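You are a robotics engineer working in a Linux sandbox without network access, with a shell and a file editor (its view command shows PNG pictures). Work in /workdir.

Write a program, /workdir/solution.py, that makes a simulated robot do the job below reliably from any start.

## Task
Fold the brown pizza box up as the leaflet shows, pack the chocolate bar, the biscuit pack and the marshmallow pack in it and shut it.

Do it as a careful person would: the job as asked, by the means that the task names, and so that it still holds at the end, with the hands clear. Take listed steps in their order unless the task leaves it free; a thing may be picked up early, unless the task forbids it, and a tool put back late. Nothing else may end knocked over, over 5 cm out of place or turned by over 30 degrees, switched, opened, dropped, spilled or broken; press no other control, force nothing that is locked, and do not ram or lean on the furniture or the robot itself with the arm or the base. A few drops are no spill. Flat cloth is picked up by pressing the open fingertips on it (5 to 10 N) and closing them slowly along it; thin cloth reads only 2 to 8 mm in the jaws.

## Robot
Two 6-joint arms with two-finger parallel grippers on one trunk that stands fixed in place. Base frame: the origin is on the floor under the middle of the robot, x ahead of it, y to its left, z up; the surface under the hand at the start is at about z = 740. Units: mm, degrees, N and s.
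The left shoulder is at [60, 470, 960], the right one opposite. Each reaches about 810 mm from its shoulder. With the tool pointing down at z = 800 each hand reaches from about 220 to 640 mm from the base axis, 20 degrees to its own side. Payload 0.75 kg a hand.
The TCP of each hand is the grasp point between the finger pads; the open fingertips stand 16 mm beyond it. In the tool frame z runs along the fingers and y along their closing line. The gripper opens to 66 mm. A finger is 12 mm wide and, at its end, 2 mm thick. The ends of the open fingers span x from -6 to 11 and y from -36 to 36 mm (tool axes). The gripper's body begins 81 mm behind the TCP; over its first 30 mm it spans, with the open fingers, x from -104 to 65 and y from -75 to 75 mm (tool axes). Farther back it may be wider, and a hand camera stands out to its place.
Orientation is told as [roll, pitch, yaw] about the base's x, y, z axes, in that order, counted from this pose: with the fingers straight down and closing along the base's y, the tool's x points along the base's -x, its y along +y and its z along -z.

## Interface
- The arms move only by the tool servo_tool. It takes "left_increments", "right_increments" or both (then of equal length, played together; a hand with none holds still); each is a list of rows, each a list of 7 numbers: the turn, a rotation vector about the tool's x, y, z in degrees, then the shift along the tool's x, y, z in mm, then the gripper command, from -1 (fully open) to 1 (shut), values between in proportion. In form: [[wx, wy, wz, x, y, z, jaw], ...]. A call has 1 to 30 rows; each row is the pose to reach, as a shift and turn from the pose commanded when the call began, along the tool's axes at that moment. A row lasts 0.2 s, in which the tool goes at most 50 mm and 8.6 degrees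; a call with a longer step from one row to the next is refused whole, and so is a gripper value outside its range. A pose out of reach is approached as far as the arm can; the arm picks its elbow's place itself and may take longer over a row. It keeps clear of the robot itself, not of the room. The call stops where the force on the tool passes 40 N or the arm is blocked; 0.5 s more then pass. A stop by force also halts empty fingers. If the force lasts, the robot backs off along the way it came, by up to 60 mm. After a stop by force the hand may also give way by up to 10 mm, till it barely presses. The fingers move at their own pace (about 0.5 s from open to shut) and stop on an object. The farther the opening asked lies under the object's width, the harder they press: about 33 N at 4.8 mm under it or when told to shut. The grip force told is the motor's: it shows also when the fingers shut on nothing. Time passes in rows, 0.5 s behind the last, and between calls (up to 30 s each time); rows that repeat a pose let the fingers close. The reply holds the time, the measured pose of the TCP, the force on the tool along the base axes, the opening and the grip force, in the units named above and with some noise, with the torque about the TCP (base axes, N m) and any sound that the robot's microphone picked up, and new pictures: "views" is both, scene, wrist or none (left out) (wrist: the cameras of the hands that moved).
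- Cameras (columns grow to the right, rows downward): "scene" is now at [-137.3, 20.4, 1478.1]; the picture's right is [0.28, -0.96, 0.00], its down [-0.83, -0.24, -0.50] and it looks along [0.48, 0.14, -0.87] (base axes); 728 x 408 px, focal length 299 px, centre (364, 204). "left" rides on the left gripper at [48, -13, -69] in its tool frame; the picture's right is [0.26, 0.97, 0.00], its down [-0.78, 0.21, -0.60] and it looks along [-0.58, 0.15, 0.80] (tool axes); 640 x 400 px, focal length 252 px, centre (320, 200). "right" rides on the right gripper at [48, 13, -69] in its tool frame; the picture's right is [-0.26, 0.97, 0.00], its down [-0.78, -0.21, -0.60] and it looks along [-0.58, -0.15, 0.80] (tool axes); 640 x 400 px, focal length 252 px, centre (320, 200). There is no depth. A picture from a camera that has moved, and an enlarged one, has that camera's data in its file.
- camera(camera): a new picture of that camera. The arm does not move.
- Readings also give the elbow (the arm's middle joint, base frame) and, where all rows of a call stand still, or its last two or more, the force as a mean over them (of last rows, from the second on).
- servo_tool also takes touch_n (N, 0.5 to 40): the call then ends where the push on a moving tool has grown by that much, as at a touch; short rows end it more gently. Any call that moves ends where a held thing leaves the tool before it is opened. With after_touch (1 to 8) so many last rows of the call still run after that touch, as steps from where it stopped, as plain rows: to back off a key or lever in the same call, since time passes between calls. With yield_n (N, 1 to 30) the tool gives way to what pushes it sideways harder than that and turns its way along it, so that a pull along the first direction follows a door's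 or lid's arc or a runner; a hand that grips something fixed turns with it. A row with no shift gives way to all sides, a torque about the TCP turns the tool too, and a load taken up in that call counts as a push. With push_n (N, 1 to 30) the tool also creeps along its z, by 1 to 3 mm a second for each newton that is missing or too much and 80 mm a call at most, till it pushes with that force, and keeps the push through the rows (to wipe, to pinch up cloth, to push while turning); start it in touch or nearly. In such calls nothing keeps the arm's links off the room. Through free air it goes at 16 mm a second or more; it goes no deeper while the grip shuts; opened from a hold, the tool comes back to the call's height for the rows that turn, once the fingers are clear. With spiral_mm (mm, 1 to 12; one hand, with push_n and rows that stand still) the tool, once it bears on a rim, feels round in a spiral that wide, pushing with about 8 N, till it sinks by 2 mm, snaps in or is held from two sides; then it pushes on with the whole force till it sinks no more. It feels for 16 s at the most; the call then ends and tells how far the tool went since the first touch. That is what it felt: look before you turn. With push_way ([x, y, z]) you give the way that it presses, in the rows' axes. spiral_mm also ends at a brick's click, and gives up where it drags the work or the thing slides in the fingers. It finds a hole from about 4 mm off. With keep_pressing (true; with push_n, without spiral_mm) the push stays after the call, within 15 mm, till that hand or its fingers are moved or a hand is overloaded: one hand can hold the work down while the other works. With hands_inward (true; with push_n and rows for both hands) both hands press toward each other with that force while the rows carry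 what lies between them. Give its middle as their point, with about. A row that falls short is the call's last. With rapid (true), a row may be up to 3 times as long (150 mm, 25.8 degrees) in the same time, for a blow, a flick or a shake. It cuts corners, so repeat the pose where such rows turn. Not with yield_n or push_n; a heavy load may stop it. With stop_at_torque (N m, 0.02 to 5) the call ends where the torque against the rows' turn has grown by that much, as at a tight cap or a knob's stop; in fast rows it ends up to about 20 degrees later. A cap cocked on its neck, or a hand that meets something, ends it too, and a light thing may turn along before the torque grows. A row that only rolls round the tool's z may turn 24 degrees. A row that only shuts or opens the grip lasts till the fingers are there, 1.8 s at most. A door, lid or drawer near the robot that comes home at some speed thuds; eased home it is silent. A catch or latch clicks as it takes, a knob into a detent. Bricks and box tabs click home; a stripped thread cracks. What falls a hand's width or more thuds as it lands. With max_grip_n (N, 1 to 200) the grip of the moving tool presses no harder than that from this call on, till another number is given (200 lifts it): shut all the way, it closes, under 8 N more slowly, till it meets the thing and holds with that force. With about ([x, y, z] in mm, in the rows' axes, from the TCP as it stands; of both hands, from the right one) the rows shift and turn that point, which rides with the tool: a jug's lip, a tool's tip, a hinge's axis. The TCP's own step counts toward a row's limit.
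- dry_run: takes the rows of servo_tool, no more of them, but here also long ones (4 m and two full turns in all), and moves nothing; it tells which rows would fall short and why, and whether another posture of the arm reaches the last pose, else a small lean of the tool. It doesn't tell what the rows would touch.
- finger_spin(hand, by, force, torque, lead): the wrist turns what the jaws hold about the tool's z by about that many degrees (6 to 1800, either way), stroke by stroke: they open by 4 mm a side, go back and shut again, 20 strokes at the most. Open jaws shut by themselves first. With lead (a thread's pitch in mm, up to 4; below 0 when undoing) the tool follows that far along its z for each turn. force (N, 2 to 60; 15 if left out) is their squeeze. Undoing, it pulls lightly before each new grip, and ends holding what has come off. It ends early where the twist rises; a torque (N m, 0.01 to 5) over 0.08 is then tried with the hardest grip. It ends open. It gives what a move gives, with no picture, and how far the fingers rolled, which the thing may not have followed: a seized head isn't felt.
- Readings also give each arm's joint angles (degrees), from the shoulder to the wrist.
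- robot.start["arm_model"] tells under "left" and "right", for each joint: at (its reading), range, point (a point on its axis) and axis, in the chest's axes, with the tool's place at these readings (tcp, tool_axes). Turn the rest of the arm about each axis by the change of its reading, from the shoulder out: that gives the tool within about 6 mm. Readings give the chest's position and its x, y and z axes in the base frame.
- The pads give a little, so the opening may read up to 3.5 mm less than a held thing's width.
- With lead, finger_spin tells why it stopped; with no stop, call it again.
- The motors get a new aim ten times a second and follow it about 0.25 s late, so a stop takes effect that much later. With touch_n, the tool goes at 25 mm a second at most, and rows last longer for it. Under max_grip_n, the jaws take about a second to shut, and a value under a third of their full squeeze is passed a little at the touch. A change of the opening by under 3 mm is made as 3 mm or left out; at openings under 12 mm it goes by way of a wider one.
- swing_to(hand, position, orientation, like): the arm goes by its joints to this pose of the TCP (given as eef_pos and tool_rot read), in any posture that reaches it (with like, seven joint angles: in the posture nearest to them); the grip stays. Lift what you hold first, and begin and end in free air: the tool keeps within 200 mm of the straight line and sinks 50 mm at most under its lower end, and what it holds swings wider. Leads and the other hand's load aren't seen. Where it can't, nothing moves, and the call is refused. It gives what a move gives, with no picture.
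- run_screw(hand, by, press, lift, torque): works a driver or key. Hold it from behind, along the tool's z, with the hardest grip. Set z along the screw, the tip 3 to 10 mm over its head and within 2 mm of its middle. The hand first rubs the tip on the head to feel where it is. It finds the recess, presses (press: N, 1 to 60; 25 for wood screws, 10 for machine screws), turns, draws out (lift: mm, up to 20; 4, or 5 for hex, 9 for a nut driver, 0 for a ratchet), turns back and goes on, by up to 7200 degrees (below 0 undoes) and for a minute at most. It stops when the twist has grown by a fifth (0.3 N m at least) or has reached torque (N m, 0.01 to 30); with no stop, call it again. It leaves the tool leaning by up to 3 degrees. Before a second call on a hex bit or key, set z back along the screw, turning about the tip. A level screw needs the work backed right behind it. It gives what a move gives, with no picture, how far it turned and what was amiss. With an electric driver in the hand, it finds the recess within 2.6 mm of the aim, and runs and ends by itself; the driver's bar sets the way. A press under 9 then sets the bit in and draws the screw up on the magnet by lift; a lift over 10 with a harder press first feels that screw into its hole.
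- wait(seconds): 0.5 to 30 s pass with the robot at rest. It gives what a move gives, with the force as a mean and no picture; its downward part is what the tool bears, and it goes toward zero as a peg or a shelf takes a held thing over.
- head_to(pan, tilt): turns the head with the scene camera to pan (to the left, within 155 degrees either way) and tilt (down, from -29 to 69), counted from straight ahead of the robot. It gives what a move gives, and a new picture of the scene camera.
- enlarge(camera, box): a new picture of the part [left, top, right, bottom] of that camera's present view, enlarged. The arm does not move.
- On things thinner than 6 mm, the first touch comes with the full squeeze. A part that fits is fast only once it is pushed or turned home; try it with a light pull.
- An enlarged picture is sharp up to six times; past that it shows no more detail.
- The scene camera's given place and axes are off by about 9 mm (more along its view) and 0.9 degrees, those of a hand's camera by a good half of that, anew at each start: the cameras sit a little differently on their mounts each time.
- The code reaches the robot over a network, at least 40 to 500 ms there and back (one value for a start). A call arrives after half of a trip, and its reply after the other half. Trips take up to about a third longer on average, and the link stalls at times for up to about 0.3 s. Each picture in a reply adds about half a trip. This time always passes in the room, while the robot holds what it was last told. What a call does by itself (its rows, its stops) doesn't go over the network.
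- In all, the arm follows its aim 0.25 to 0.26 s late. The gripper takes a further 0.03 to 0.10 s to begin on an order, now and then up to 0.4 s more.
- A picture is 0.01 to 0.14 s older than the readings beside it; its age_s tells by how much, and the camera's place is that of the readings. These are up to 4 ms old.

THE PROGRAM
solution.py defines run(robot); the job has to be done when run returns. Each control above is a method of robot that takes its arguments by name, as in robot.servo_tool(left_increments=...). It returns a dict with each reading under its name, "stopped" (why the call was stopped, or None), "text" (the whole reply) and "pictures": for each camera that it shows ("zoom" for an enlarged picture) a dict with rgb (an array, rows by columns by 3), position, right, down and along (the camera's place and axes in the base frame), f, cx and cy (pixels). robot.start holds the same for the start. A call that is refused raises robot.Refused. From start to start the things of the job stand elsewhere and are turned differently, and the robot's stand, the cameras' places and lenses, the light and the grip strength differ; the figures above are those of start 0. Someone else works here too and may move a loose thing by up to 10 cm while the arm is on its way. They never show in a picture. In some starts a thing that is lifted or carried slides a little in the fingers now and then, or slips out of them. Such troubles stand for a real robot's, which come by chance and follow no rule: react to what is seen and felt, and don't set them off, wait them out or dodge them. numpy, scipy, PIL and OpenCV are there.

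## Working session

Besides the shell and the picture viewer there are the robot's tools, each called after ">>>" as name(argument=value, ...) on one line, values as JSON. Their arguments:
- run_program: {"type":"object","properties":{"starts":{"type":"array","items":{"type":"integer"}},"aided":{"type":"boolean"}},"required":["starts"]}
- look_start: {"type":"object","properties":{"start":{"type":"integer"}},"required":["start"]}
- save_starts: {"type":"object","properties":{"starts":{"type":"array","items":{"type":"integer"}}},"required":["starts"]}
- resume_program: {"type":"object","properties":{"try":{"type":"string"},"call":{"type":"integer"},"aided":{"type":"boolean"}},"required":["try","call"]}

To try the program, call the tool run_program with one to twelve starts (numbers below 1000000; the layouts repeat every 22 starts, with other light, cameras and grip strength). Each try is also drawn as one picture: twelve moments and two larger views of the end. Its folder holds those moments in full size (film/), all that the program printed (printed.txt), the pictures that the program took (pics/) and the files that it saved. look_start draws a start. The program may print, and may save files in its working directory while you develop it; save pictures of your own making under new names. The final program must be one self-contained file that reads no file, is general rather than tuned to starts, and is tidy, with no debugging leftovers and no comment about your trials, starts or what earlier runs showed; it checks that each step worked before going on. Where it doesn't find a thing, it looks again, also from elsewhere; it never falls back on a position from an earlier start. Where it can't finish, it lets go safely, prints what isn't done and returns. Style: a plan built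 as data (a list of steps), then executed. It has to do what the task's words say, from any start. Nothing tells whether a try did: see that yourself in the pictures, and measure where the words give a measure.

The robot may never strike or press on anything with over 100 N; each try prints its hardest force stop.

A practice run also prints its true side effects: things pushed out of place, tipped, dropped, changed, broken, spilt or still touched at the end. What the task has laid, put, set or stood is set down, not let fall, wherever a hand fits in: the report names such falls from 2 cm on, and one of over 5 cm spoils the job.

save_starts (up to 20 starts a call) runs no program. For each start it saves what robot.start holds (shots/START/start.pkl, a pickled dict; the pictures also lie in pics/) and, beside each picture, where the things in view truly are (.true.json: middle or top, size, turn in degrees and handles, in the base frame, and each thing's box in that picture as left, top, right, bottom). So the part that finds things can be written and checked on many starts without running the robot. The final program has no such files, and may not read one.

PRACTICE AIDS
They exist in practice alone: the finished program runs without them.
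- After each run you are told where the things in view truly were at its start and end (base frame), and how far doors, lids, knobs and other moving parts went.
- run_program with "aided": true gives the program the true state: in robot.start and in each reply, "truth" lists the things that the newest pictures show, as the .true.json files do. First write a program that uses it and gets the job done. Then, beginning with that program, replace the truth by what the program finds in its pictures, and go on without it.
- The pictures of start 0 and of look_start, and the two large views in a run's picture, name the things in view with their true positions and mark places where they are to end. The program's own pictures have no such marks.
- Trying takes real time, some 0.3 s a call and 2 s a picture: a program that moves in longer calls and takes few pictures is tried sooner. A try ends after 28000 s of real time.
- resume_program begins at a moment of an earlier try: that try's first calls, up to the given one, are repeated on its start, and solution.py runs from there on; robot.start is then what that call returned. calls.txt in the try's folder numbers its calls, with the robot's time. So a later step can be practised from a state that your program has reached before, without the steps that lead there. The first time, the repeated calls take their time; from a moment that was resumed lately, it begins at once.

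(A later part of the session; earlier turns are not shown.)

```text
truly, at the end (base frame, mm): brown pizza box middle [428.0, -48.0, 741.0], turned 179.0 degrees; brown pizza box wall top middle [429.0, 46.0, 793.0], turned to 88.0 degrees (shut 90.0, open 0.0); brown pizza box back wall middle [426.0, -145.0, 767.0], turned to 87.6 degrees (shut 90.0, open 0.0); brown pizza box front wall middle [429.0, 49.0, 767.0], turned to 89.4 degrees (shut 90.0, open 0.0); brown pizza box inner wall middle [429.0, 42.0, 768.0], turned to 91.2 degrees (shut 90.0, open 0.0); brown pizza box lid flap middle [429.0, 38.0, 769.0], turned to 86.7 degrees (shut 90.0, open 0.0)
truly, parts that move: brown pizza box front wall turns from 90 (shut) to 0 (open) degrees: -0 at the start, -0.2 to 90.7 on the way, 89.4 at the end; brown pizza box wall top turns from 90 (shut) to 0 (open) degrees: -0 at the start, -0.6 to 89.6 on the way, 88 at the end; brown pizza box inner wall turns from 90 (shut) to 0 (open) degrees: 0 at the start, 0 to 129.6 on the way, 91.2 at the end; brown pizza box right front ear turns from 90 (shut) to 0 (open) degrees: -0 at the start, -74.4 to 150.1 on the way, 89.6 at the end; brown pizza box right side turns from 90 (shut) to 0 (open) degrees: 0 at the start, 0 to 161.2 on the way, 89.1 at the end; brown pizza box left front ear turns from 90 (shut) to 0 (open) degrees: -0 at the start, -75.3 to 152 on the way, 89.6 at the end; brown pizza box left side turns from 90 (shut) to 0 (open) degrees: 0 at the start, 0 to 161.2 on the way, 90.9 at the end; brown pizza box back wall turns from 90 (shut) to 0 (open) degrees: -0 at the start, -2.4 to 90.5 on the way, 87.6 at the end
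pack the biscuit pack: the biscuit pack is no longer where it was

start 320: the program ran to its end; ended at 1339 s after 586 calls; force stops 0; side effects: none; picture: runs/102_start320/film.png
truly, at the start (base frame, mm): brown pizza box middle [370.0, -39.0, 741.0], turned -173.0 degrees; chocolate bar middle [311.0, 282.0, 748.0], turned -68.0 degrees; brown pizza box inside top [370.0, -41.0, 743.0], turned -173.0 degrees; biscuit pack middle [531.0, 270.0, 751.0], turned 97.0 degrees; marshmallow pack middle [622.0, 261.0, 751.0], turned -104.0 degrees; brown pizza box right side middle [253.0, -54.0, 741.0], turned to -0.0 degrees (shut 90.0, open 0.0); brown pizza box back wall middle [385.0, -160.0, 741.0], turned to -0.0 degrees (shut 90.0, open 0.0); brown pizza box left side middle [486.0, -24.0, 741.0], turned to 0.0 degrees (shut 90.0, open 0.0); brown pizza box front wall middle [354.0, 82.0, 741.0], turned to -0.0 degrees (shut 90.0, open 0.0); brown pizza box right back ear middle [269.0, -174.0, 741.0], turned to 0.0 degrees (shut 90.0, open 0.0); brown pizza box wall top middle [351.0, 111.0, 741.0], turned to -0.0 degrees (shut 90.0, open 0.0); brown pizza box right front ear middle [238.0, 68.0, 741.0], turned to -0.0 degrees (shut 90.0, open 0.0); brown pizza box left back ear middle [501.0, -145.0, 741.0], turned to 0.0 degrees (shut 90.0, open 0.0); brown pizza box left front ear middle [470.0, 98.0, 741.0], turned to -0.0 degrees (shut 90.0, open 0.0); brown pizza box inner wall middle [347.0, 139.0, 741.0], turned to 0.0 degrees (shut 90.0, open 0.0); brown pizza box lid middle [400.0, -276.0, 741.0], turned to -0.0 degrees (shut 90.0, open 0.0)
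truly, at the end (base frame, mm): brown pizza box middle [431.0, -37.0, 741.0], turned -179.0 degrees; brown pizza box right back ear middle [368.0, -131.0, 767.0], turned to 89.4 degrees (shut 90.0, open 0.0); brown pizza box wall top middle [430.0, 56.0, 793.0], turned to 87.5 degrees (shut 90.0, open 0.0); brown pizza box back wall middle [432.0, -135.0, 767.0], turned to 87.6 degrees (shut 90.0, open 0.0); brown pizza box front wall middle [430.0, 60.0, 767.0], turned to 89.4 degrees (shut 90.0, open 0.0); brown pizza box inner wall middle [430.0, 53.0, 768.0], turned to 91.6 degrees (shut 90.0, open 0.0); brown pizza box lid flap middle [430.0, 48.0, 770.0], turned to 86.9 degrees (shut 90.0, open 0.0)
truly, parts that move: brown pizza box right side turns from 90 (shut) to 0 (open) degrees: -0 at the start, -0 to 160.9 on the way, 89.2 at the end; brown pizza box back wall turns from 90 (shut) to 0 (open) degrees: -0 at the start, -2.4 to 90.5 on the way, 87.6 at the end; brown pizza box left side turns from 90 (shut) to 0 (open) degrees: 0 at the start, 0 to 143.4 on the way, 89.8 at the end; brown pizza box front wall turns from 90 (shut) to 0 (open) degrees: -0 at the start, -0.1 to 90.6 on the way, 89.4 at the end; brown pizza box right back ear turns from 90 (shut) to 0 (open) degrees: 0 at the start, -73.6 to 150.6 on the way, 89.4 at the end; brown pizza box wall top turns from 90 (shut) to 0 (open) degrees: -0 at the start, -0.7 to 89 on the way, 87.5 at the end; brown pizza box right front ear turns from 90 (shut) to 0 (open) degrees: -0 at the start, -73.2 to 148.2 on the way, 89.6 at the end; brown pizza box left back ear turns from 90 (shut) to 0 (open) degrees: 0 at the start, -16.3 to 155.6 on the way, 89.5 at the end
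pack the marshmallow pack: the marshmallow pack is no longer where it was

start 323: the program ran to its end; ended at 1334 s after 570 calls; force stops 0; side effects: none; picture: runs/102_start323/film.png
truly, at the start (base frame, mm): brown pizza box middle [450.0, -85.0, 741.0], turned -165.0 degrees; chocolate bar middle [369.0, 263.0, 748.0], turned 92.0 degrees; brown pizza box inside top [451.0, -86.0, 743.0], turned -165.0 degrees; biscuit pack middle [543.0, 279.0, 751.0], turned -107.0 degrees; marshmallow pack middle [685.0, 267.0, 751.0], turned 78.0 degrees; brown pizza box right front ear middle [306.0, 4.0, 741.0], turned to -0.0 degrees (shut 90.0, open 0.0); brown pizza box front wall middle [419.0, 34.0, 741.0], turned to -0.0 degrees (shut 90.0, open 0.0); brown pizza box right side middle [337.0, -114.0, 741.0], turned to -0.0 degrees (shut 90.0, open 0.0); brown pizza box wall top middle [412.0, 62.0, 741.0], turned to -0.0 degrees (shut 90.0, open 0.0); brown pizza box inner wall middle [405.0, 89.0, 741.0], turned to 0.0 degrees (shut 90.0, open 0.0); brown pizza box left front ear middle [532.0, 64.0, 741.0], turned to -0.0 degrees (shut 90.0, open 0.0); brown pizza box right back ear middle [368.0, -232.0, 741.0], turned to 0.0 degrees (shut 90.0, open 0.0); brown pizza box left side middle [564.0, -55.0, 741.0], turned to 0.0 degrees (shut 90.0, open 0.0); brown pizza box back wall middle [481.0, -203.0, 741.0], turned to -0.0 degrees (shut 90.0, open 0.0); brown pizza box left back ear middle [595.0, -173.0, 741.0], turned to 0.0 degrees (shut 90.0, open 0.0); brown pizza box right lid wing middle [408.0, -347.0, 741.0], turned to 0.0 degrees (shut 90.0, open 0.0)
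truly, at the end (base frame, mm): brown pizza box middle [429.0, -44.0, 741.0], turned 179.0 degrees; brown pizza box back wall middle [427.0, -142.0, 767.0], turned to 87.6 degrees (shut 90.0, open 0.0); brown pizza box wall top middle [430.0, 49.0, 793.0], turned to 88.0 degrees (shut 90.0, open 0.0); brown pizza box front wall middle [430.0, 53.0, 767.0], turned to 89.4 degrees (shut 90.0, open 0.0); brown pizza box inner wall middle [430.0, 46.0, 768.0], turned to 91.2 degrees (shut 90.0, open 0.0); brown pizza box lid flap middle [430.0, 41.0, 769.0], turned to 86.6 degrees (shut 90.0, open 0.0)
truly, parts that move: brown pizza box right front ear turns from 90 (shut) to 0 (open) degrees: -0 at the start, -68.2 to 148.3 on the way, 89.6 at the end; brown pizza box front wall turns from 90 (shut) to 0 (open) degrees: -0 at the start, -0.1 to 90.6 on the way, 89.4 at the end; brown pizza box right side turns from 90 (shut) to 0 (open) degrees: -0 at the start, -0 to 159.3 on the way, 89.6 at the end; brown pizza box wall top turns from 90 (shut) to 0 (open) degrees: -0 at the start, -0 to 89.6 on the way, 88 at the end; brown pizza box inner wall turns from 90 (shut) to 0 (open) degrees: 0 at the start, -0.1 to 122 on the way, 91.2 at the end; brown pizza box left front ear turns from 90 (shut) to 0 (open) degrees: -0 at the start, -76.6 to 153.1 on the way, 89.6 at the end; brown pizza box right back ear turns from 90 (shut) to 0 (open) degrees: 0 at the start, -68.6 to 152 on the way, 89.4 at the end; brown pizza box left side turns from 90 (shut) to 0 (open) degrees: 0 at the start, 0 to 161.9 on the way, 89.8 at the end

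start 325: the program ran to its end; ended at 1356 s after 579 calls; force stops 0; side effects: none; picture: runs/102_start325/film.png
truly, at the start (base frame, mm): brown pizza box middle [379.0, -68.0, 741.0], turned -169.0 degrees; chocolate bar middle [324.0, 289.0, 748.0], turned -55.0 degrees; brown pizza box inside top [379.0, -70.0, 743.0], turned -169.0 degrees; biscuit pack middle [474.0, 273.0, 751.0], turned -113.0 degrees; marshmallow pack middle [650.0, 206.0, 751.0], turned 102.0 degrees; brown pizza box right side middle [264.0, -90.0, 741.0], turned to -0.0 degrees (shut 90.0, open 0.0); brown pizza box back wall middle [402.0, -188.0, 741.0], turned to -0.0 degrees (shut 90.0, open 0.0); brown pizza box front wall middle [356.0, 52.0, 741.0], turned to -0.0 degrees (shut 90.0, open 0.0); brown pizza box right back ear middle [287.0, -210.0, 741.0], turned to 0.0 degrees (shut 90.0, open 0.0); brown pizza box right front ear middle [241.0, 30.0, 741.0], turned to -0.0 degrees (shut 90.0, open 0.0); brown pizza box left side middle [494.0, -46.0, 741.0], turned to 0.0 degrees (shut 90.0, open 0.0); brown pizza box wall top middle [350.0, 80.0, 741.0], turned to 0.0 degrees (shut 90.0, open 0.0); brown pizza box inner wall middle [345.0, 108.0, 741.0], turned to 0.0 degrees (shut 90.0, open 0.0); brown pizza box left back ear middle [517.0, -165.0, 741.0], turned to 0.0 degrees (shut 90.0, open 0.0); brown pizza box left front ear middle [470.0, 75.0, 741.0], turned to -0.0 degrees (shut 90.0, open 0.0); brown pizza box lid middle [425.0, -303.0, 741.0], turned to -0.0 degrees (shut 90.0, open 0.0)
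truly, at the end (base frame, mm): brown pizza box middle [424.0, -36.0, 741.0], turned 179.0 degrees; brown pizza box right back ear middle [360.0, -129.0, 767.0], turned to 89.4 degrees (shut 90.0, open 0.0); brown pizza box wall top middle [425.0, 57.0, 793.0], turned to 88.7 degrees (shut 90.0, open 0.0); brown pizza box back wall middle [423.0, -134.0, 767.0], turned to 87.5 degrees (shut 90.0, open 0.0); brown pizza box front wall middle [425.0, 60.0, 767.0], turned to 89.4 degrees (shut 90.0, open 0.0); brown pizza box inner wall middle [425.0, 53.0, 768.0], turned to 90.5 degrees (shut 90.0, open 0.0); brown pizza box lid flap middle [425.0, 49.0, 771.0], turned to 87.2 degrees (shut 90.0, open 0.0)
truly, parts that move: brown pizza box right side turns from 90 (shut) to 0 (open) degrees: -0 at the start, -0 to 158.1 on the way, 89.1 at the end; brown pizza box back wall turns from 90 (shut) to 0 (open) degrees: -0 at the start, -2.3 to 90.5 on the way, 87.5 at the end; brown pizza box front wall turns from 90 (shut) to 0 (open) degrees: -0 at the start, -0.1 to 90.5 on the way, 89.4 at the end; brown pizza box right back ear turns from 90 (shut) to 0 (open) degrees: 0 at the start, -64.5 to 151 on the way, 89.4 at the end; brown pizza box right front ear turns from 90 (shut) to 0 (open) degrees: -0 at the start, -64.1 to 148.9 on the way, 89.6 at the end; brown pizza box left side turns from 90 (shut) to 0 (open) degrees: 0 at the start, 0 to 161.1 on the way, 89.9 at the end; brown pizza box wall top turns from 90 (shut) to 0 (open) degrees: 0 at the start, -1.3 to 90.2 on the way, 88.7 at the end; brown pizza box inner wall turns from 90 (shut) to 0 (open) degrees: 0 at the start, 0 to 121.5 on the way, 90.5 at the end
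pack the biscuit pack: a move ended early: stopped in row 9 (left hand): the held thing left the tool; the commanded pose is now the measured one
pack the biscuit pack: the biscuit pack is no longer where it was

start 327: the program ran to its end; ended at 1206 s after 568 calls; force stops 0; side effects: none; picture: runs/102_start327/film.png
truly, at the start (base frame, mm): brown pizza box middle [412.0, -27.0, 741.0], turned 146.0 degrees; chocolate bar middle [323.0, 265.0, 748.0], turned 82.0 degrees; brown pizza box inside top [411.0, -28.0, 743.0], turned 146.0 degrees; biscuit pack middle [432.0, 344.0, 751.0], turned -48.0 degrees; marshmallow pack middle [599.0, 239.0, 751.0], turned 146.0 degrees; brown pizza box right side middle [315.0, 38.0, 741.0], turned to -0.0 degrees (shut 90.0, open 0.0); brown pizza box right back ear middle [247.0, -63.0, 741.0], turned to 0.0 degrees (shut 90.0, open 0.0); brown pizza box back wall middle [344.0, -128.0, 741.0], turned to -0.0 degrees (shut 90.0, open 0.0); brown pizza box right front ear middle [383.0, 140.0, 741.0], turned to -0.0 degrees (shut 90.0, open 0.0); brown pizza box right lid wing middle [188.0, -169.0, 741.0], turned to 0.0 degrees (shut 90.0, open 0.0); brown pizza box front wall middle [480.0, 75.0, 741.0], turned to -0.0 degrees (shut 90.0, open 0.0); brown pizza box lid middle [279.0, -226.0, 741.0], turned to -0.0 degrees (shut 90.0, open 0.0); brown pizza box wall top middle [496.0, 99.0, 741.0], turned to -0.0 degrees (shut 90.0, open 0.0); brown pizza box left side middle [509.0, -92.0, 741.0], turned to 0.0 degrees (shut 90.0, open 0.0); brown pizza box left back ear middle [441.0, -193.0, 741.0], turned to 0.0 degrees (shut 90.0, open 0.0); brown pizza box inner wall middle [512.0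, 122.0, 741.0], turned to 0.0 degrees (shut 90.0, open 0.0)
truly, at the end (base frame, mm): brown pizza box middle [428.0, -37.0, 741.0], turned 180.0 degrees; brown pizza box wall top middle [428.0, 56.0, 793.0], turned to 90.5 degrees (shut 90.0, open 0.0); brown pizza box back wall middle [428.0, -135.0, 767.0], turned to 87.5 degrees (shut 90.0, open 0.0); brown pizza box front wall middle [428.0, 60.0, 767.0], turned to 89.4 degrees (shut 90.0, open 0.0); brown pizza box inner wall middle [428.0, 52.0, 767.0], turned to 88.7 degrees (shut 90.0, open 0.0); brown pizza box lid flap middle [428.0, 48.0, 772.0], turned to 87.3 degrees (shut 90.0, open 0.0)
truly, parts that move: brown pizza box right side turns from 90 (shut) to 0 (open) degrees: -0 at the start, -0 to 160.1 on the way, 89.2 at the end; brown pizza box right back ear turns from 90 (shut) to 0 (open) degrees: 0 at the start, -70.9 to 149.2 on the way, 89.4 at the end; brown pizza box back wall turns from 90 (shut) to 0 (open) degrees: -0 at the start, -2.5 to 90.5 on the way, 87.5 at the end; brown pizza box right front ear turns from 90 (shut) to 0 (open) degrees: -0 at the start, -70.5 to 149.9 on the way, 89.6 at the end; brown pizza box right lid wing turns from 90 (shut) to 0 (open) degrees: 0 at the start, 0 to 160.6 on the way, 94.7 at the end; brown pizza box front wall turns from 90 (shut) to 0 (open) degrees: -0 at the start, -0.1 to 90.6 on the way, 89.4 at the end; brown pizza box lid turns from 90 (shut) to 0 (open) degrees: -0 at the start, -5.4 to 92.4 on the way, 92.4 at the end; brown pizza box wall top turns from 90 (shut) to 0 (open) degrees: -0 at the start, -0.1 to 93.9 on the way, 90.5 at the end

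start 329: the program ran to its end; ended at 1389 s after 636 calls; force stops 0; side effects: none; picture: runs/102_start329/film.png
truly, at the start (base frame, mm): brown pizza box middle [443.0, -88.0, 741.0], turned -159.0 degrees; chocolate bar middle [395.0, 243.0, 748.0], turned 85.0 degrees; brown pizza box inside top [443.0, -89.0, 743.0], turned -159.0 degrees; biscuit pack middle [465.0, 300.0, 751.0], turned -87.0 degrees; marshmallow pack middle [670.0, 276.0, 751.0], turned 84.0 degrees; brown pizza box right side middle [333.0, -130.0, 741.0], turned to 0.0 degrees (shut 90.0, open 0.0); brown pizza box right front ear middle [289.0, -15.0, 741.0], turned to -0.0 degrees (shut 90.0, open 0.0); brown pizza box front wall middle [399.0, 26.0, 741.0], turned to -0.0 degrees (shut 90.0, open 0.0); brown pizza box wall top middle [388.0, 53.0, 741.0], turned to -0.0 degrees (shut 90.0, open 0.0); brown pizza box right back ear middle [377.0, -243.0, 741.0], turned to 0.0 degrees (shut 90.0, open 0.0); brown pizza box inner wall middle [378.0, 80.0, 741.0], turned to 0.0 degrees (shut 90.0, open 0.0); brown pizza box back wall middle [486.0, -202.0, 741.0], turned to -0.0 degrees (shut 90.0, open 0.0); brown pizza box left side middle [552.0, -46.0, 741.0], turned to 0.0 degrees (shut 90.0, open 0.0); brown pizza box left front ear middle [508.0, 68.0, 741.0], turned to -0.0 degrees (shut 90.0, open 0.0); brown pizza box left back ear middle [595.0, -160.0, 741.0], turned to 0.0 degrees (shut 90.0, open 0.0); brown pizza box right lid wing middle [430.0, -353.0, 741.0], turned to 0.0 degrees (shut 90.0, open 0.0)
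truly, at the end (base frame, mm): brown pizza box middle [433.0, -40.0, 741.0], turned 178.0 degrees; brown pizza box back wall middle [429.0, -138.0, 767.0], turned to 87.5 degrees (shut 90.0, open 0.0); brown pizza box wall top middle [436.0, 53.0, 793.0], turned to 89.7 degrees (shut 90.0, open 0.0); brown pizza box front wall middle [436.0, 57.0, 767.0], turned to 89.4 degrees (shut 90.0, open 0.0); brown pizza box inner wall middle [436.0, 49.0, 767.0], turned to 89.5 degrees (shut 90.0, open 0.0); brown pizza box lid flap middle [436.0, 45.0, 772.0], turned to 87.4 degrees (shut 90.0, open 0.0)
truly, parts that move: brown pizza box right side turns from 90 (shut) to 0 (open) degrees: 0 at the start, 0 to 160.2 on the way, 89.1 at the end; brown pizza box right front ear turns from 90 (shut) to 0 (open) degrees: -0 at the start, -70.7 to 148.8 on the way, 89.6 at the end; brown pizza box front wall turns from 90 (shut) to 0 (open) degrees: -0 at the start, -0.2 to 90.6 on the way, 89.4 at the end; brown pizza box wall top turns from 90 (shut) to 0 (open) degrees: -0 at the start, -0.2 to 91.2 on the way, 89.7 at the end; brown pizza box right back ear turns from 90 (shut) to 0 (open) degrees: 0 at the start, -71.1 to 149.9 on the way, 89.4 at the end; brown pizza box inner wall turns from 90 (shut) to 0 (open) degrees: 0 at the start, 0 to 121.5 on the way, 89.5 at the end; brown pizza box back wall turns from 90 (shut) to 0 (open) degrees: -0 at the start, -2.3 to 90.5 on the way, 87.5 at the end; brown pizza box left side turns from 90 (shut) to 0 (open) degrees: 0 at the start, 0 to 160.9 on the way, 89.9 at the end
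```

```bash
cd /workdir && grep -n "" runs/102_start308/log.txt | sed 's/  */ /g; s/\[ /[/g' | cut -c1-220 | sed -n '/raise the front\|STEP 9\|step 9/,$p' | head -100; grep -c "" runs/102_start308/log.txt; cat L
```

```text
146:294 == 9 raise the front wall t 722.2
147:299 hold [0. -6.2 -7.9] r [34 126 0] [-31 126 0] F [-3 -3 21] w 65.8 g 0.6
148:311 seat -1.3 -35 l [5 -211 0] [2 -145 2] F [-2 2 20] w 66.0 g 1.0 inner -0.0
149:313 stage l [5 -200 6] [3 -150 2] F [5 -4 27] w 50.5 g 12.1 inner 7.8
150:314 stage l [5 -199 10] [4 -150 2] F [3 -4 25] w 50.4 g 12.6 inner 10.8
151:315 stage l [5 -198 15] [4 -150 2] F [6 -7 27] w 50.2 g 12.2 inner 13.8
152:316 stage l [5 -197 19] [4 -150 2] F [6 -8 28] w 50.1 g 11.3 inner 17.2
153:317 stage l [-2 -187 30] [-1 -157 6] F [6 -12 18] w 38.4 g 0.0 inner 6.8
154:318 rolled l [-1 -212 26] [-1 -147 26] F [-4 4 -3] w 65.5 g 0.0 inner 6.8
155:331 seat -1.3 -44 l [5 -208 0] [4 -142 2] F [-2 2 19] w 66.0 g 0.9 inner 6.8
156:333 stage l [7 -200 6] [6 -146 1] F [3 -4 27] w 54.3 g 11.1 inner 12.0
157:334 stage l [7 -199 11] [6 -146 1] F [4 -5 29] w 54.0 g 13.0 inner 15.6
158:335 stage l [7 -198 15] [6 -146 2] F [6 -7 28] w 53.7 g 11.3 inner 19.1
159:336 stage l [7 -196 20] [6 -146 2] F [8 -10 30] w 52.9 g 11.3 inner 22.8
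160:337 STOP stopped in row 7 (left hand): the force on the tool passed its limit at 41 N (the readings are from after the stop); the
161:337 stage l [3 -192 27] [2 -153 4] F [0 2 6] w 45.4 g 9.6 inner 31.5
162:338 rolled l [1 -207 28] [2 -141 29] F [-5 4 -2] w 66.0 g 0.0 inner 11.2
163:348 seat -1.3 -41 l [6 -209 0] [3 -143 2] F [-2 2 18] w 66.0 g 0.3 inner 11.2
164:350 stage l [7 -202 7] [5 -145 1] F [8 -7 30] w 57.0 g 12.3 inner 17.5
165:351 stage l [6 -201 11] [5 -145 2] F [8 -7 28] w 56.5 g 11.2 inner 21.4
166:352 stage l [6 -199 16] [5 -145 1] F [9 -8 29] w 55.9 g 11.4 inner 25.6
167:353 stage l [7 -198 20] [5 -149 2] F [9 -10 28] w 52.0 g 10.6 inner 29.3
168:354 stage l [-4 -185 33] [-4 -154 9] F [3 -7 17] w 39.4 g 0.0 inner 45.1
169:355 rolled l [-1 -209 28] [-1 -143 28] F [-5 4 -2] w 65.7 g 0.0 inner 22.1
170:356 pried box [426.1 -44.3 177.7] 0.93 [429.0, -44.0, 742.0] 178.0 0 inner 22~1/22 rfe 88~3/84 rbe 84~2/84 ls 93~0/91 lfe 89~2/86 lbe 88~1/88
171:357 pinched l [-3 -158 41] [-3 -152 41] F [3 -5 1] w 5.8 g 5.5 inner 54.4
172:358 pinched anew l [1 -149 41] [1 -148 41] F [2 0 1] w 1.9 g 33.2 inner 70.7
173:359 up l [-8 -86 96] [-8 -84 95] F [0 -5 1] w 1.9 g 32.9 front 45.1 rim 5.9 inner 50.6 rfe 85.7 rs 88.9
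174:360 left l [0 -96 135] [-1 -48 135] F [4 -6 -1] w 47.9 g 0.1 front 21.3 rim 1.2 inner 38.8 rfe 84.0 rs 88.8
175:360 ck9 box [426.1 -44.3 177.7] 0.93 [432.0, -59.0, 742.0] 178.0 0 front 50~8/21 rim 0~8/1 inner 32~8/39 rfe 88~3/84 rbe 84~2/91 ls 93~0/90 lfe 89~2/87 lbe 88~1/91
176:360 == 10 roll the inner wall over and lock its tabs t 873.5
177:365 hold [0. -6.2 -7.9] r [36 126 0] [-29 126 0] F [-1 -3 19] w 65.7 g 0.0
178:368 over l [-78 -72 74] [-78 -103 50] F [11 -14 29] w 39.6 g 0.1 front 49.1 rim 12.4 inner 109.8 rfe 87.5 rs 88.8 lfe 87.5 ls 90.5
179:369 STOP stopped in row 5 (left hand): the force on the tool passed its limit at 40 N (the readings are from after the stop); the
180:369 TROUBLE perform roll_inner move <run_path>.Stopped: a move ended early: stopped in row 5 (left hand): the force on the tool passed its limit at 40 N (the readings are from after the stop); the commanded pose is n
181:369 exc l [-85 -81 70] [-84 -107 51] F [-3 0 2] w 32.2 g 0.4
182:369 exc r [34 130 1] [-32 130 0] F [1 0 2] w 65.7 g 0.0
183:369 box [429. -59.3 178.3] 0.9 [440.0, -63.0, 741.0] 175.0 0 front 26~3/38 rim 0~6/9 inner 34~6/110 rfe 88~3/87 rbe 84~2/84 ls 93~0/90 lfe 89~2/87 lbe 88~1/88
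184:378 hold [0. -6.2 -7.9] r [35 125 0] [-31 125 0] F [-5 -4 21] w 65.8 g 0.1
185:380 over l [-73 -70 71] [-73 -101 48] F [7 -9 30] w 38.9 g 0.1 front 37.1 rim 9.0 inner 116.6 rfe 88.5 rs 89.9 lfe 88.6 ls 91.0
186:381 STOP stopped in row 5 (left hand): the force on the tool passed its limit at 40 N (the readings are from after the stop); the
187:381 TROUBLE perform roll_inner move <run_path>.Stopped: a move ended early: stopped in row 5 (left hand): the force on the tool passed its limit at 40 N (the readings are from after the stop); the commanded pose is n
188:381 exc l [-77 -74 69] [-77 -103 48] F [-3 1 0] w 35.9 g 0.0
189:381 exc r [32 130 1] [-34 130 1] F [0 1 4] w 65.7 g 0.1
190:381 box [437.7 -64.1 175.1] 0.79 [449.0, -68.0, 741.0] 172.0 0 front 25~1/33 rim 1~6/9 inner 34~6/118 rfe 88~3/87 rbe 84~2/84 ls 93~0/91 lfe 89~2/87 lbe 88~1/88
191:390 hold [0. -6.2 -7.9] r [37 129 0] [-29 128 0] F [-3 -5 19] w 65.8 g 0.2
192:392 over l [-71 -71 70] [-71 -103 46] F [15 -13 28] w 40.0 g 0.1 front 32.1 rim 8.1 inner 119.5 rfe 87.9 rs 90.4 lfe 87.9 ls 91.7
193:394 shut l [-54 -101 31] [-54 -101 31] F [10 -8 4] w 0.0 g 24.5 front 18.8 rim 6.3 inner 142.6 rfe 88.9 rs 90.4 lfe 87.7 ls 91.9
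194:404 STOP stopped in row 2 (right hand): the held thing left the tool; the commanded pose is now the measured one
195:405 miss [65. -104.2 56. ] [28.4 21.4 -54.4]
196:414 miss [65. -108.2 56. ] [20.8 21.3 -52.1]
197:425 miss [65. -112.2 56. ] [15.9 21.7 -52.1]
198:435 miss [65. -116.2 56. ] [16.6 20.7 -52.1]
199:436 STOP stopped in row 2 (right hand): the force on the tool passed its limit at 40 N (the readings are from after the stop); th
200:436 TROUBLE perform roll_inner lock_tabs move <run_path>.Stopped: a move ended early: stopped in row 2 (right hand): the force on the tool passed its limit at 40 N (the readings are from after the stop); the commande
201:436 exc l [-58 -93 57] [-58 -93 57] F [1 0 1] w 0.0 g 24.2
202:436 exc r [81 -100 4] [81 -100 4] F [2 7 4] w 0.0 g 26.0
203:436 box [446.3 -69. 172. ] 0.78 [487.0, 128.0, 742.0] 189.0 0 front 25~1/23 inner 34~6/81 rs 91~2/0 rfe 88~3/83 rbe 84~2/82 rw 0~0/1 ls 93~0/80 lfe 89~2/92 lbe 88~1/70
204:439 GAVE UP
205:439 END t 1092.9
205
#!/bin/bash
# L RUN FROM TO [cols]
grep -v "stops so far" /workdir/runs/$1*/log.txt | awk -v a=$2 -v b=$3 '$1>=a && $1<=b' | sed 's/  */ /g; s/\[ /[/g; s/<run_path>.//' | cut -c1-${4:-180}
```

View /workdir/runs/102_start308/film.png

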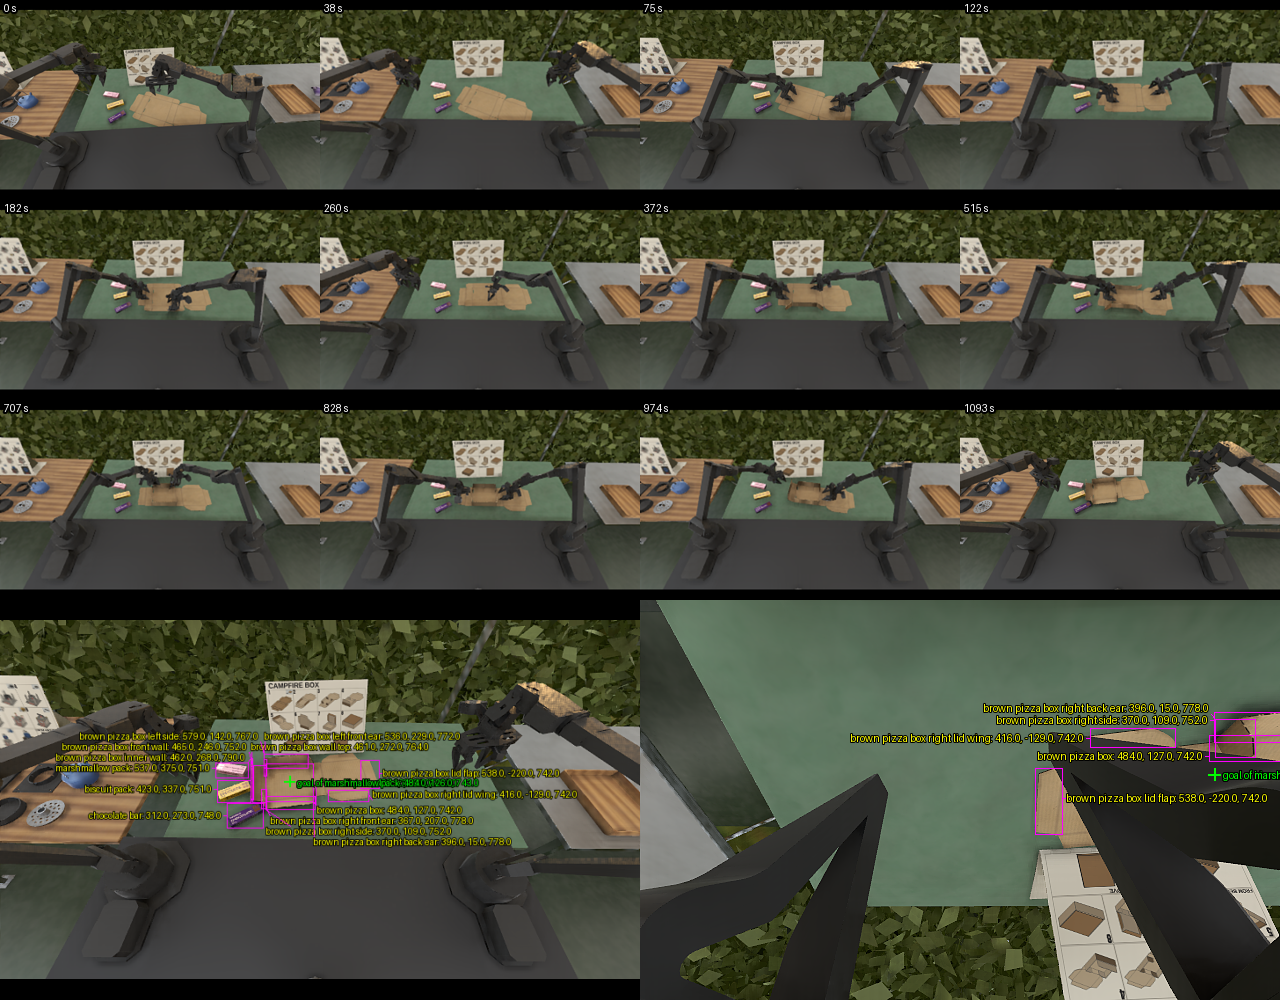

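```bash
cd /workdir && for d in runs/102_start*; do echo "# ${d##*/}"; grep -E "^[0-9]+ +(up l|left l.*front|ck9|shut l|pinched anew)" $d/log.txt | sed 's/  */ /g; s/\[ /[/g' | cut -c1-150; done; cat dev/hooks.py dev/run.py; cat dev/x99.py
```

```text
# 102_start308
101 pinched anew r [95 33 42] [93 33 42] F [0 -1 0] w 1.9 g 33.1 rs 87.1
358 pinched anew l [1 -149 41] [1 -148 41] F [2 0 1] w 1.9 g 33.2 inner 70.7
359 up l [-8 -86 96] [-8 -84 95] F [0 -5 1] w 1.9 g 32.9 front 45.1 rim 5.9 inner 50.6 rfe 85.7 rs 88.9
360 left l [0 -96 135] [-1 -48 135] F [4 -6 -1] w 47.9 g 0.1 front 21.3 rim 1.2 inner 38.8 rfe 84.0 rs 88.8
360 ck9 box [426.1 -44.3 177.7] 0.93 [432.0, -59.0, 742.0] 178.0 0 front 50~8/21 rim 0~8/1 inner 32~8/39 rfe 88~3/84 rbe 84~2/91 ls 93~0/90 lfe 89~2/8
394 shut l [-54 -101 31] [-54 -101 31] F [10 -8 4] w 0.0 g 24.5 front 18.8 rim 6.3 inner 142.6 rfe 88.9 rs 90.4 lfe 87.7 ls 91.9
# 102_start310
150 pinched anew r [-89 59 37] [-91 59 37] F [-4 -2 0] w 1.9 g 33.5 ls 86.8
300 up l [0 -84 94] [0 -82 94] F [5 -10 1] w 1.9 g 33.7 front 90.5 rim -0.8 inner 16.7 rfe 90.1 rs 88.4
301 left l [1 -96 136] [1 -49 137] F [5 -6 -1] w 47.9 g 0.1 front 48.9 rim 0.3 inner 35.3 rfe 85.7 rs 88.4
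301 ck9 box [416.7 -48.6 179.7] 0.85 [413.0, -49.0, 742.0] 180.0 0 front 50~8/49 inner 32~8/35 rfe 86~3/86 rbe 83~2/84 ls 92~0/89 lfe 87~1/86 lbe 85~1
306 shut l [-53 -87 18] [-53 -95 18] F [2 -2 0] w 8.1 g 27.4 front 90.5 rim 58.2 inner 121.2 rfe 90.0 rs 88.4 lfe 90.0 ls 90.0
# 102_start311
274 up l [0 -78 94] [-1 -81 95] F [5 -9 0] w 3.4 g 21.3 front 84.6 rim 1.4 inner 33.1 rfe 89.1 rs 87.6
275 left l [2 -48 132] [1 -96 132] F [4 -6 0] w 48.2 g 0.1 front 44.5 rim 1.4 inner 39.5 rfe 84.4 rs 87.6
275 ck9 box [418.6 -44.2 180.9] 0.96 [419.0, -44.0, 742.0] 181.0 0 front 50~8/44 rim 0~8/1 inner 32~8/40 rs 89~2/88 rfe 84~2/84 rbe 84~2/83 ls 93~0/90
279 shut l [-52 -86 20] [-52 -95 20] F [-1 3 0] w 8.6 g 17.7 front 90.6 rim 55.5 inner 122.9 rfe 90.0 rs 87.6 lfe 90.0 ls 90.2
# 102_start313
70 pinched anew r [100 33 40] [97 33 40] F [-1 -2 0] w 3.0 g 33.1 rs 80.9
266 up l [-2 -79 97] [-2 -82 97] F [6 -10 1] w 2.2 g 33.0 front 88.6 rim -0.9 inner 22.4 rfe 89.5 rs 90.0
267 left l [1 -50 133] [1 -97 133] F [4 -6 0] w 47.7 g 0.1 front 47.4 rim 0.7 inner 38.5 rfe 87.1 rs 90.0
267 ck9 box [422.3 -49.6 179.5] 0.9 [422.0, -49.0, 742.0] 179.0 0 front 50~8/47 inner 32~8/38 rfe 89~3/87 rbe 83~2/84 lfe 91~2/87 lbe 84~1/85
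271 shut l [-53 -84 22] [-54 -94 22] F [6 -5 0] w 9.6 g 24.5 front 90.6 rim 51.6 inner 124.8 rfe 90.0 rs 90.0 lfe 90.0 ls 90.9
# 102_start315
270 up l [-2 -79 95] [-2 -82 96] F [5 -9 1] w 2.8 g 29.3 front 83.5 rim 1.5 inner 33.6 rfe 89.1 rs 88.5
271 left l [1 -50 133] [1 -98 133] F [4 -5 0] w 48.0 g 0.0 front 44.3 rim 1.5 inner 39.8 rfe 85.2 rs 88.5
271 ck9 box [418. -46.6 178.6] 0.94 [422.0, -46.0, 742.0] 178.0 0 front 50~8/44 rim 0~8/2 inner 32~8/40 rfe 88~3/85 rbe 84~2/85 lfe 89~1/87 lbe 84~1/8
275 shut l [-55 -88 18] [-55 -96 18] F [1 -2 -1] w 8.0 g 27.5 front 90.6 rim 57.8 inner 121.5 rfe 90.0 rs 88.5 lfe 90.0 ls 90.4
# 102_start316
217 pinched anew r [-92 59 35] [-90 59 35] F [-3 -2 0] w 2.0 g 32.5 ls 87.2
347 up l [-2 -84 96] [-2 -81 95] F [6 -9 2] w 2.7 g 32.6 front 79.3 rim 2.3 inner 39.1 rfe 88.8 rs 88.8
348 left l [2 -98 130] [2 -50 130] F [5 -5 0] w 48.0 g 0.1 front 42.2 rim 1.4 inner 42.0 rfe 86.4 rs 88.8
348 ck9 box [409.9 -12.2 176.4] 0.79 [414.0, -9.0, 741.0] 176.0 0 front 50~8/42 rim 0~8/1 inner 32~8/42 rfe 87~2/86 rbe 86~2/84 ls 93~0/90 lfe 87~1/87
353 shut l [-52 -85 22] [-52 -95 22] F [1 -1 0] w 10.5 g 21.6 front 90.6 rim 50.9 inner 125.0 rfe 90.0 rs 88.8 lfe 90.0 ls 91.5
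464 pinched anew r [-90 273 34] [-88 273 34] F [-3 -1 0] w 2.0 g 32.5 lw 89.0
# 102_start318
76 pinched anew r [94 32 42] [96 32 42] F [1 0 0] w 2.3 g 33.0 rs 86.8
145 pinched anew r [-90 57 38] [-92 57 38] F [-6 -2 0] w 1.9 g 33.4 ls 88.0
291 up l [-5 -84 95] [-5 -82 95] F [5 -10 0] w 2.7 g 32.5 front 72.3 rim 4.6 inner 50.3 rfe 88.3 rs 89.0
292 left l [1 -97 134] [1 -49 134] F [5 -7 0] w 47.9 g 0.1 front 37.8 rim 1.4 inner 42.0 rfe 84.8 rs 89.0
292 ck9 box [425. -49. 179.5] 0.93 [428.0, -62.0, 742.0] 178.0 0 front 50~8/38 rim 0~8/1 inner 32~8/42 rfe 89~3/85 rbe 83~2/84 ls 93~0/90 lfe 87~1/86 
297 shut l [-56 -84 23] [-56 -96 23] F [1 0 5] w 11.4 g 32.5 front 90.7 rim 45.5 inner 128.1 rfe 90.1 rs 88.9 lfe 90.1 ls 91.5
# 102_start320
269 up l [0 -79 96] [0 -81 96] F [5 -10 1] w 2.3 g 33.1 front 88.9 rim -0.7 inner 23.5 rfe 89.5 rs 87.7
270 left l [2 -49 131] [2 -97 132] F [4 -7 0] w 47.9 g 0.1 front 47.6 rim 0.6 inner 38.4 rfe 85.0 rs 87.7
270 ck9 box [410.3 -47.3 182.6] 0.92 [418.0, -48.0, 741.0] 182.0 0 front 50~8/48 inner 32~8/38 rfe 84~2/85 rbe 85~2/84 ls 88~0/85 lfe 86~1/85 lbe 86~1
274 shut l [-52 -87 18] [-52 -95 18] F [4 -4 0] w 8.0 g 32.9 front 90.6 rim 57.4 inner 121.9 rfe 90.0 rs 87.7 lfe 90.0 ls 89.9
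# 102_start323
128 pinched anew r [-89 57 38] [-91 57 38] F [-7 -4 0] w 1.9 g 32.7 ls 88.3
256 up l [-1 -79 96] [-1 -82 97] F [6 -10 1] w 2.4 g 32.6 front 85.6 rim 0.3 inner 28.3 rfe 89.2 rs 87.6
257 left l [1 -49 131] [1 -97 131] F [5 -7 0] w 47.9 g 0.1 front 45.6 rim 1.0 inner 39.8 rfe 84.5 rs 87.6
257 ck9 box [422.3 -49.7 181.4] 0.91 [421.0, -55.0, 742.0] 181.0 0 front 50~8/46 inner 32~8/40 rs 89~2/88 rfe 86~2/84 rbe 84~2/84 ls 94~0/90 lfe 87~1/
261 shut l [-51 -87 17] [-52 -95 17] F [3 -4 0] w 8.1 g 25.4 front 90.5 rim 58.0 inner 121.3 rfe 90.0 rs 87.6 lfe 90.0 ls 90.2
# 102_start325
265 up l [-3 -80 96] [-3 -82 97] F [2 -2 5] w 2.1 g 32.3 front 90.5 rim -1.3 inner 20.0 rfe 90.0 rs 87.7
266 left l [1 -49 130] [1 -97 130] F [4 -7 0] w 47.9 g 0.2 front 48.6 rim 0.1 inner 36.2 rfe 85.1 rs 87.7
266 ck9 box [418.8 -45.9 180.5] 0.93 [416.0, -48.0, 741.0] 180.0 0 front 50~8/49 inner 32~8/36 rs 89~2/88 rfe 87~3/85 rbe 83~2/84 ls 93~0/90 lfe 88~2/
270 shut l [-52 -87 19] [-52 -95 19] F [3 -3 -1] w 8.1 g 30.0 front 90.5 rim 57.9 inner 121.5 rfe 90.0 rs 87.7 lfe 90.0 ls 90.3
373 pinched anew r [-90 274 33] [-88 274 33] F [-5 -1 0] w 1.9 g 32.7 lw 88.5
# 102_start327
273 up l [-1 -78 95] [-1 -81 96] F [3 -6 1] w 3.0 g 23.3 front 86.1 rim 0.7 inner 29.4 rfe 89.2 rs 87.5
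274 left l [0 -48 133] [0 -96 133] F [4 -6 0] w 48.0 g 0.1 front 45.4 rim 1.2 inner 39.4 rfe 84.4 rs 87.5
274 ck9 box [417.1 -44.3 179.4] 0.88 [418.0, -48.0, 742.0] 179.0 0 front 50~8/45 rim 0~8/1 inner 32~8/39 rfe 85~2/84 rbe 82~2/82 ls 93~0/90 lfe 86~1/8
279 shut l [-54 -80 24] [-54 -94 24] F [-1 2 0] w 14.1 g 14.9 front 90.6 rim 37.3 inner 129.9 rfe 90.1 rs 87.5 lfe 90.1 ls 90.3
# 102_start329
160 pinched anew r [-91 58 37] [-93 58 37] F [-6 -3 0] w 1.9 g 33.1 ls 88.1
321 up l [-3 -84 91] [-3 -82 91] F [0 0 2] w 2.0 g 33.1 front 90.5 rim 0.1 inner 15.9 rfe 90.1 rs 87.6
322 left l [-1 -98 134] [-1 -50 134] F [4 -6 0] w 47.8 g 0.1 front 48.6 rim 0.7 inner 34.8 rfe 85.0 rs 87.6
322 ck9 box [419.6 -48.9 180.7] 0.79 [425.0, -51.0, 742.0] 180.0 0 front 50~8/49 inner 32~8/35 rs 91~2/88 rfe 87~3/85 rbe 81~2/83 ls 93~0/88 lfe 85~1/
327 shut l [-51 -88 18] [-51 -96 18] F [3 -3 -1] w 8.0 g 31.5 front 90.5 rim 57.9 inner 121.4 rfe 90.0 rs 87.6 lfe 90.0 ls 90.0
432 pinched anew r [-90 273 35] [-88 273 35] F [-4 -1 0] w 1.9 g 33.1 lw 89.4
import pickle, traceback, base64
np.set_printoptions(precision=1, suppress=True, linewidth=220)
SHORT = {'front wall': 'front', 'wall top': 'rim', 'inner wall': 'inner', 'back wall': 'back', 'right lid wing': 'right wing', 'left lid wing': 'left wing', 'lid flap': 'flap', 'front flap': 'flap', 'tuck flap': 'flap'}
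def abbr(k): return ''.join(w[0] for w in k.split()) if ' ' in k else k
class Dev:
    def __init__(s): s.done = set(); s.n = 0; s.things = {}; s.f = open('log.txt', 'w'); s.fake = s.torque = False; s.reply = None
    def called(s, r):
        s.n += 1; t = r.get('truth')
        for x in (t['things'] if isinstance(t, dict) else t) if t else []:
            k = x['name'].replace('brown pizza box ', ''); s.things[SHORT.get(k, k)] = x
        heard = [l[:200] for l in r.get('text', '').split('\n') if l.strip() and not re.match(r'(time_s|left_|right_|chest|head pan|(left|right) joints allow|stopped|stops so far)', l)] if 'left_eef_pos' in r else []
        if heard: s.log('   TEXT', heard)
        if r.get('stopped'): s.log('   STOP', r['stopped'][:120])
    def log(s, *a): print(s.n, *a, file=s.f); s.f.flush()
    def true(s, k): return s.things['brown pizza box']['tilt'] if k == 'floor' and s.things else s.things[k]['now'] if k in s.things else np.nan
    def state(s, job, tag=''):
        e = job.eye; b = s.things.get('brown pizza box')
        s.log(tag, 'box', e.x[e.BOX], round(getattr(e, 'share', 0), 2), *([b['centre'], b['yaw'] % 360, b['tilt']] if b else []), ' '.join(f'{abbr(k)} {e.angle(k):.0f}~{e.doubt(k):.0f}/{s.true(k):.0f}' for k in NAMES if (abs(e.angle(k)) > 1 or abs(s.true(k)) > 1) and not abs(e.angle(k) - 90) + abs(s.true(k) - 90) < 3))
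    def hand(s, job, h, tag='', *panels):
        o, B = job.eye.box(); p, R = job.arms.pose(h); w = job.arms.width(h); g = job.arms.goal[h]
        s.log(tag, h[0], *[np.int32(np.round(B.T @ (p + R @ [low_corner(B.T @ R), k * w / 2, TIP_Z] - o))) for k in (-1, 1)], 'F', np.int32(B.T @ job.arms.force(h)), *(['T', np.int32(100 * B.T @ job.arms.torque(h))] if s.torque else []), 'w', w, 'g', job.arms.reply[h + '_grasp_force'], *[f'{abbr(k)} {s.true(k):.1f}' for k in panels]); s.save(job, f's{s.n:03d}')
    def trouble(s, job):
        e = traceback.format_exc(); s.log('TROUBLE', ' '.join(re.findall(r'line \d+, in (\w+)', e)), e.strip().split('\n')[-1][:200]); [s.hand(job, h, 'exc') for h in HANDS]; s.state(job)
    def keep(s, job, camera, picture, options):
        pic = dict(picture, rgb=cv2.imencode('.png', np.asarray(picture['rgb']))[1])
        pickle.dump(dict(camera=camera, picture=pic, reply={k: v for k, v in job.arms.reply.items() if k not in ('pictures', 'truth')}, options=options, things=s.things,
                         eye={a: b for a, b in vars(job.eye).items() if a != 'last'}), open(f'v{s.n:03d}_{camera}.pkl', 'wb'))
    def pack(s, k): t = s.things.get(k); return np.array([*t['centre'][:2], t['yaw']]) if t else None
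    def packed(s, name):
        s.done.add(name); t = s.things.get(name); b = s.things.get('brown pizza box')
        if t and b: s.log('packed', turn(-Z * b['yaw']) @ (np.array(t['centre']) - b['centre']), wrap(t['yaw'] - b['yaw']), t.get('tilt'))
    def look(s, job, h): job.arms.call('camera', camera=h)
    def draw(s, job):
        if s.fake: return
        view, x, goal, miss = job.eye.last; im = np.uint8(255 * (view.rgb / 255.) ** .7).copy(); pose, fr = job.eye.scene(view, x); im[view.hidden[::2, ::2] > 0, 2] |= 64
        for i, P in OUTLINES:
            Q = np.c_[P, np.full(len(P), 1.5)] @ fr[0][i].T + fr[1][i]
            if ((Q - pose[0]) @ pose[1][:, 2] > 10).all(): cv2.polylines(im, [np.int32(view.project(pose, Q) * 4)], True, (255, 0, 255), 1, cv2.LINE_AA, 2)
        for u, m in zip(goal, miss): cv2.circle(im, tuple(np.int32(u + .5).tolist()), 1, (255, 255, 0) if abs(m) < 1.5 else (255, 0, 0), -1)
        cv2.imwrite(f'fit{s.n:03d}_{view.camera}.jpg', im[:, :, ::-1])
    def save(s, job, k):
        if s.fake: return
        d = dict(n=s.n, things=s.things, eye={a: b for a, b in vars(job.eye).items() if a != 'last'}, goal={h: vars(g) for h, g in job.arms.goal.items()}, arms={a: getattr(job.arms, a) for a in ('sent', 'q', 'way')},
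                 job={a: b for a, b in vars(job).items() if a not in ('eye', 'arms') and not isinstance(b, View)})
        pickle.dump(d, open(f'ck{k:02d}.pkl' if isinstance(k, int) else k + '.pkl', 'wb'))
    def load(s, job, blob):
        d = pickle.loads(base64.b64decode(blob)); s.n = d['n']; s.things = d['things']; vars(job.eye).update(d['eye']); job.eye.gains.update({k:np.exp([BROWN[0]-v[0],0,BROWN[1]-v[1]]) for k,v in vars(job.eye).pop('card',{}).items()}); vars(job.arms).update(d['arms']); vars(job).update(d['job'])
        job.arms.goal = {h: Goal(**g) for h, g in d['goal'].items()}
DEV = Dev()
AID = False
def run(robot):
    DEV.fake = robot.fake_box if type(robot).__name__ == 'Fake' else False; DEV.n = -1; DEV.called(robot.start)
    job = Job(robot); first = 0
    if DEV.fake: DEV.things = robot.things
    if RESUME:
        first = RESUME[0] + 1; DEV.load(job, RESUME[1]); DEV.fake and type(robot).resume(robot, job); job.overview = job.view = job.eye.see('scene', job.arms.call('camera', camera='scene')['pictures']['scene'], job.arms.reply)
    try:
        for k, step in list(enumerate(PLAN))[first:]:
            DEV.step = k; DEV.log('==', k, step[0], 't', job.arms.reply['time_s'])
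            if not perform(robot, job, *step): DEV.log('GAVE UP'); break
            DEV.state(job, f'ck{k}'); DEV.save(job, k)
    except Exception:
        DEV.trouble(job); print('EXC', traceback.format_exc().strip().split('\n')[-1][:80])
    DEV.log('END t', job.arms.reply['time_s'])
def probe(job):
    arms, hand, name = job.arms, 'left', 'marshmallow pack'
    pose, tall = job.find_pack(name), 22
    def above(height, reach, lean, roll=0., width=26):
        out = unit(np.r_[pose[:2] - SHOULDER[hand][:2], 0])
        R = job.tool(lean, out, np.cross(Z, out)) @ turn(Z * roll)
        tip = min(([x, y, TIP_Z] for x in (-6, 11) for y in (-width / 2 - 1, width / 2 + 1)), key=lambda t: round((R @ t)[2], 1))
        if not roll: tip[1] = 0
        return Goal(SHOULDER[hand] * [1, 1, 0] + reach * out + (TABLE + tall + height) * Z - R @ tip, R, width, REST)
    def tell(tag):
        DEV.look(job, hand); p, R = arms.pose(hand); w = arms.width(hand)
        t = min((p + R @ [x, y, TIP_Z] for x in (-6, 11) for y in (-w / 2 - 1, w / 2 + 1)), key=lambda t: t[2])
        DEV.log(tag, 'r %.1f z %.1f' % (np.linalg.norm((t - SHOULDER[hand])[:2]), t[2] - TABLE), np.int32(arms.force(hand)), np.int32(joints_of(hand, p, R)), DEV.things[name]['centre'], DEV.things[name].get('tilt'))
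    job.go_over(hand, above(45, 715, 48), height=100, views='wrist')
    pose = job.close_look(name, pose)
    for reach, lean, roll, width in ((740, 54, 0, 0), (740, 54, 25, 0), (740, 54, -25, 0), (740, 52, 60, 0), (738, 50, 90, 0), (738, 50, 160, 26), (732, 46, 0, 26), (728, 43, 0, 26)):
        arms.attempt({hand: [Goal(above(50, reach - 15, lean, roll, width).p, above(50, reach - 15, lean, roll, width).R, width, REST, free=True), Goal()]})
        arms.attempt({hand: [above(12, reach, lean, roll, width), above(-7, reach, lean, roll, width), Goal(), Goal()]}, speed=8); tell(f'{lean} {roll} {width} on')
        arms.attempt({hand: [above(-7, reach - 8, lean - 1, roll, width), Goal()]}, speed=3); tell('     pulled')
        arms.attempt({hand: [job.lifted(hand, 80)]})
PLAN[17:] = [('probe', None, probe, ())]
```

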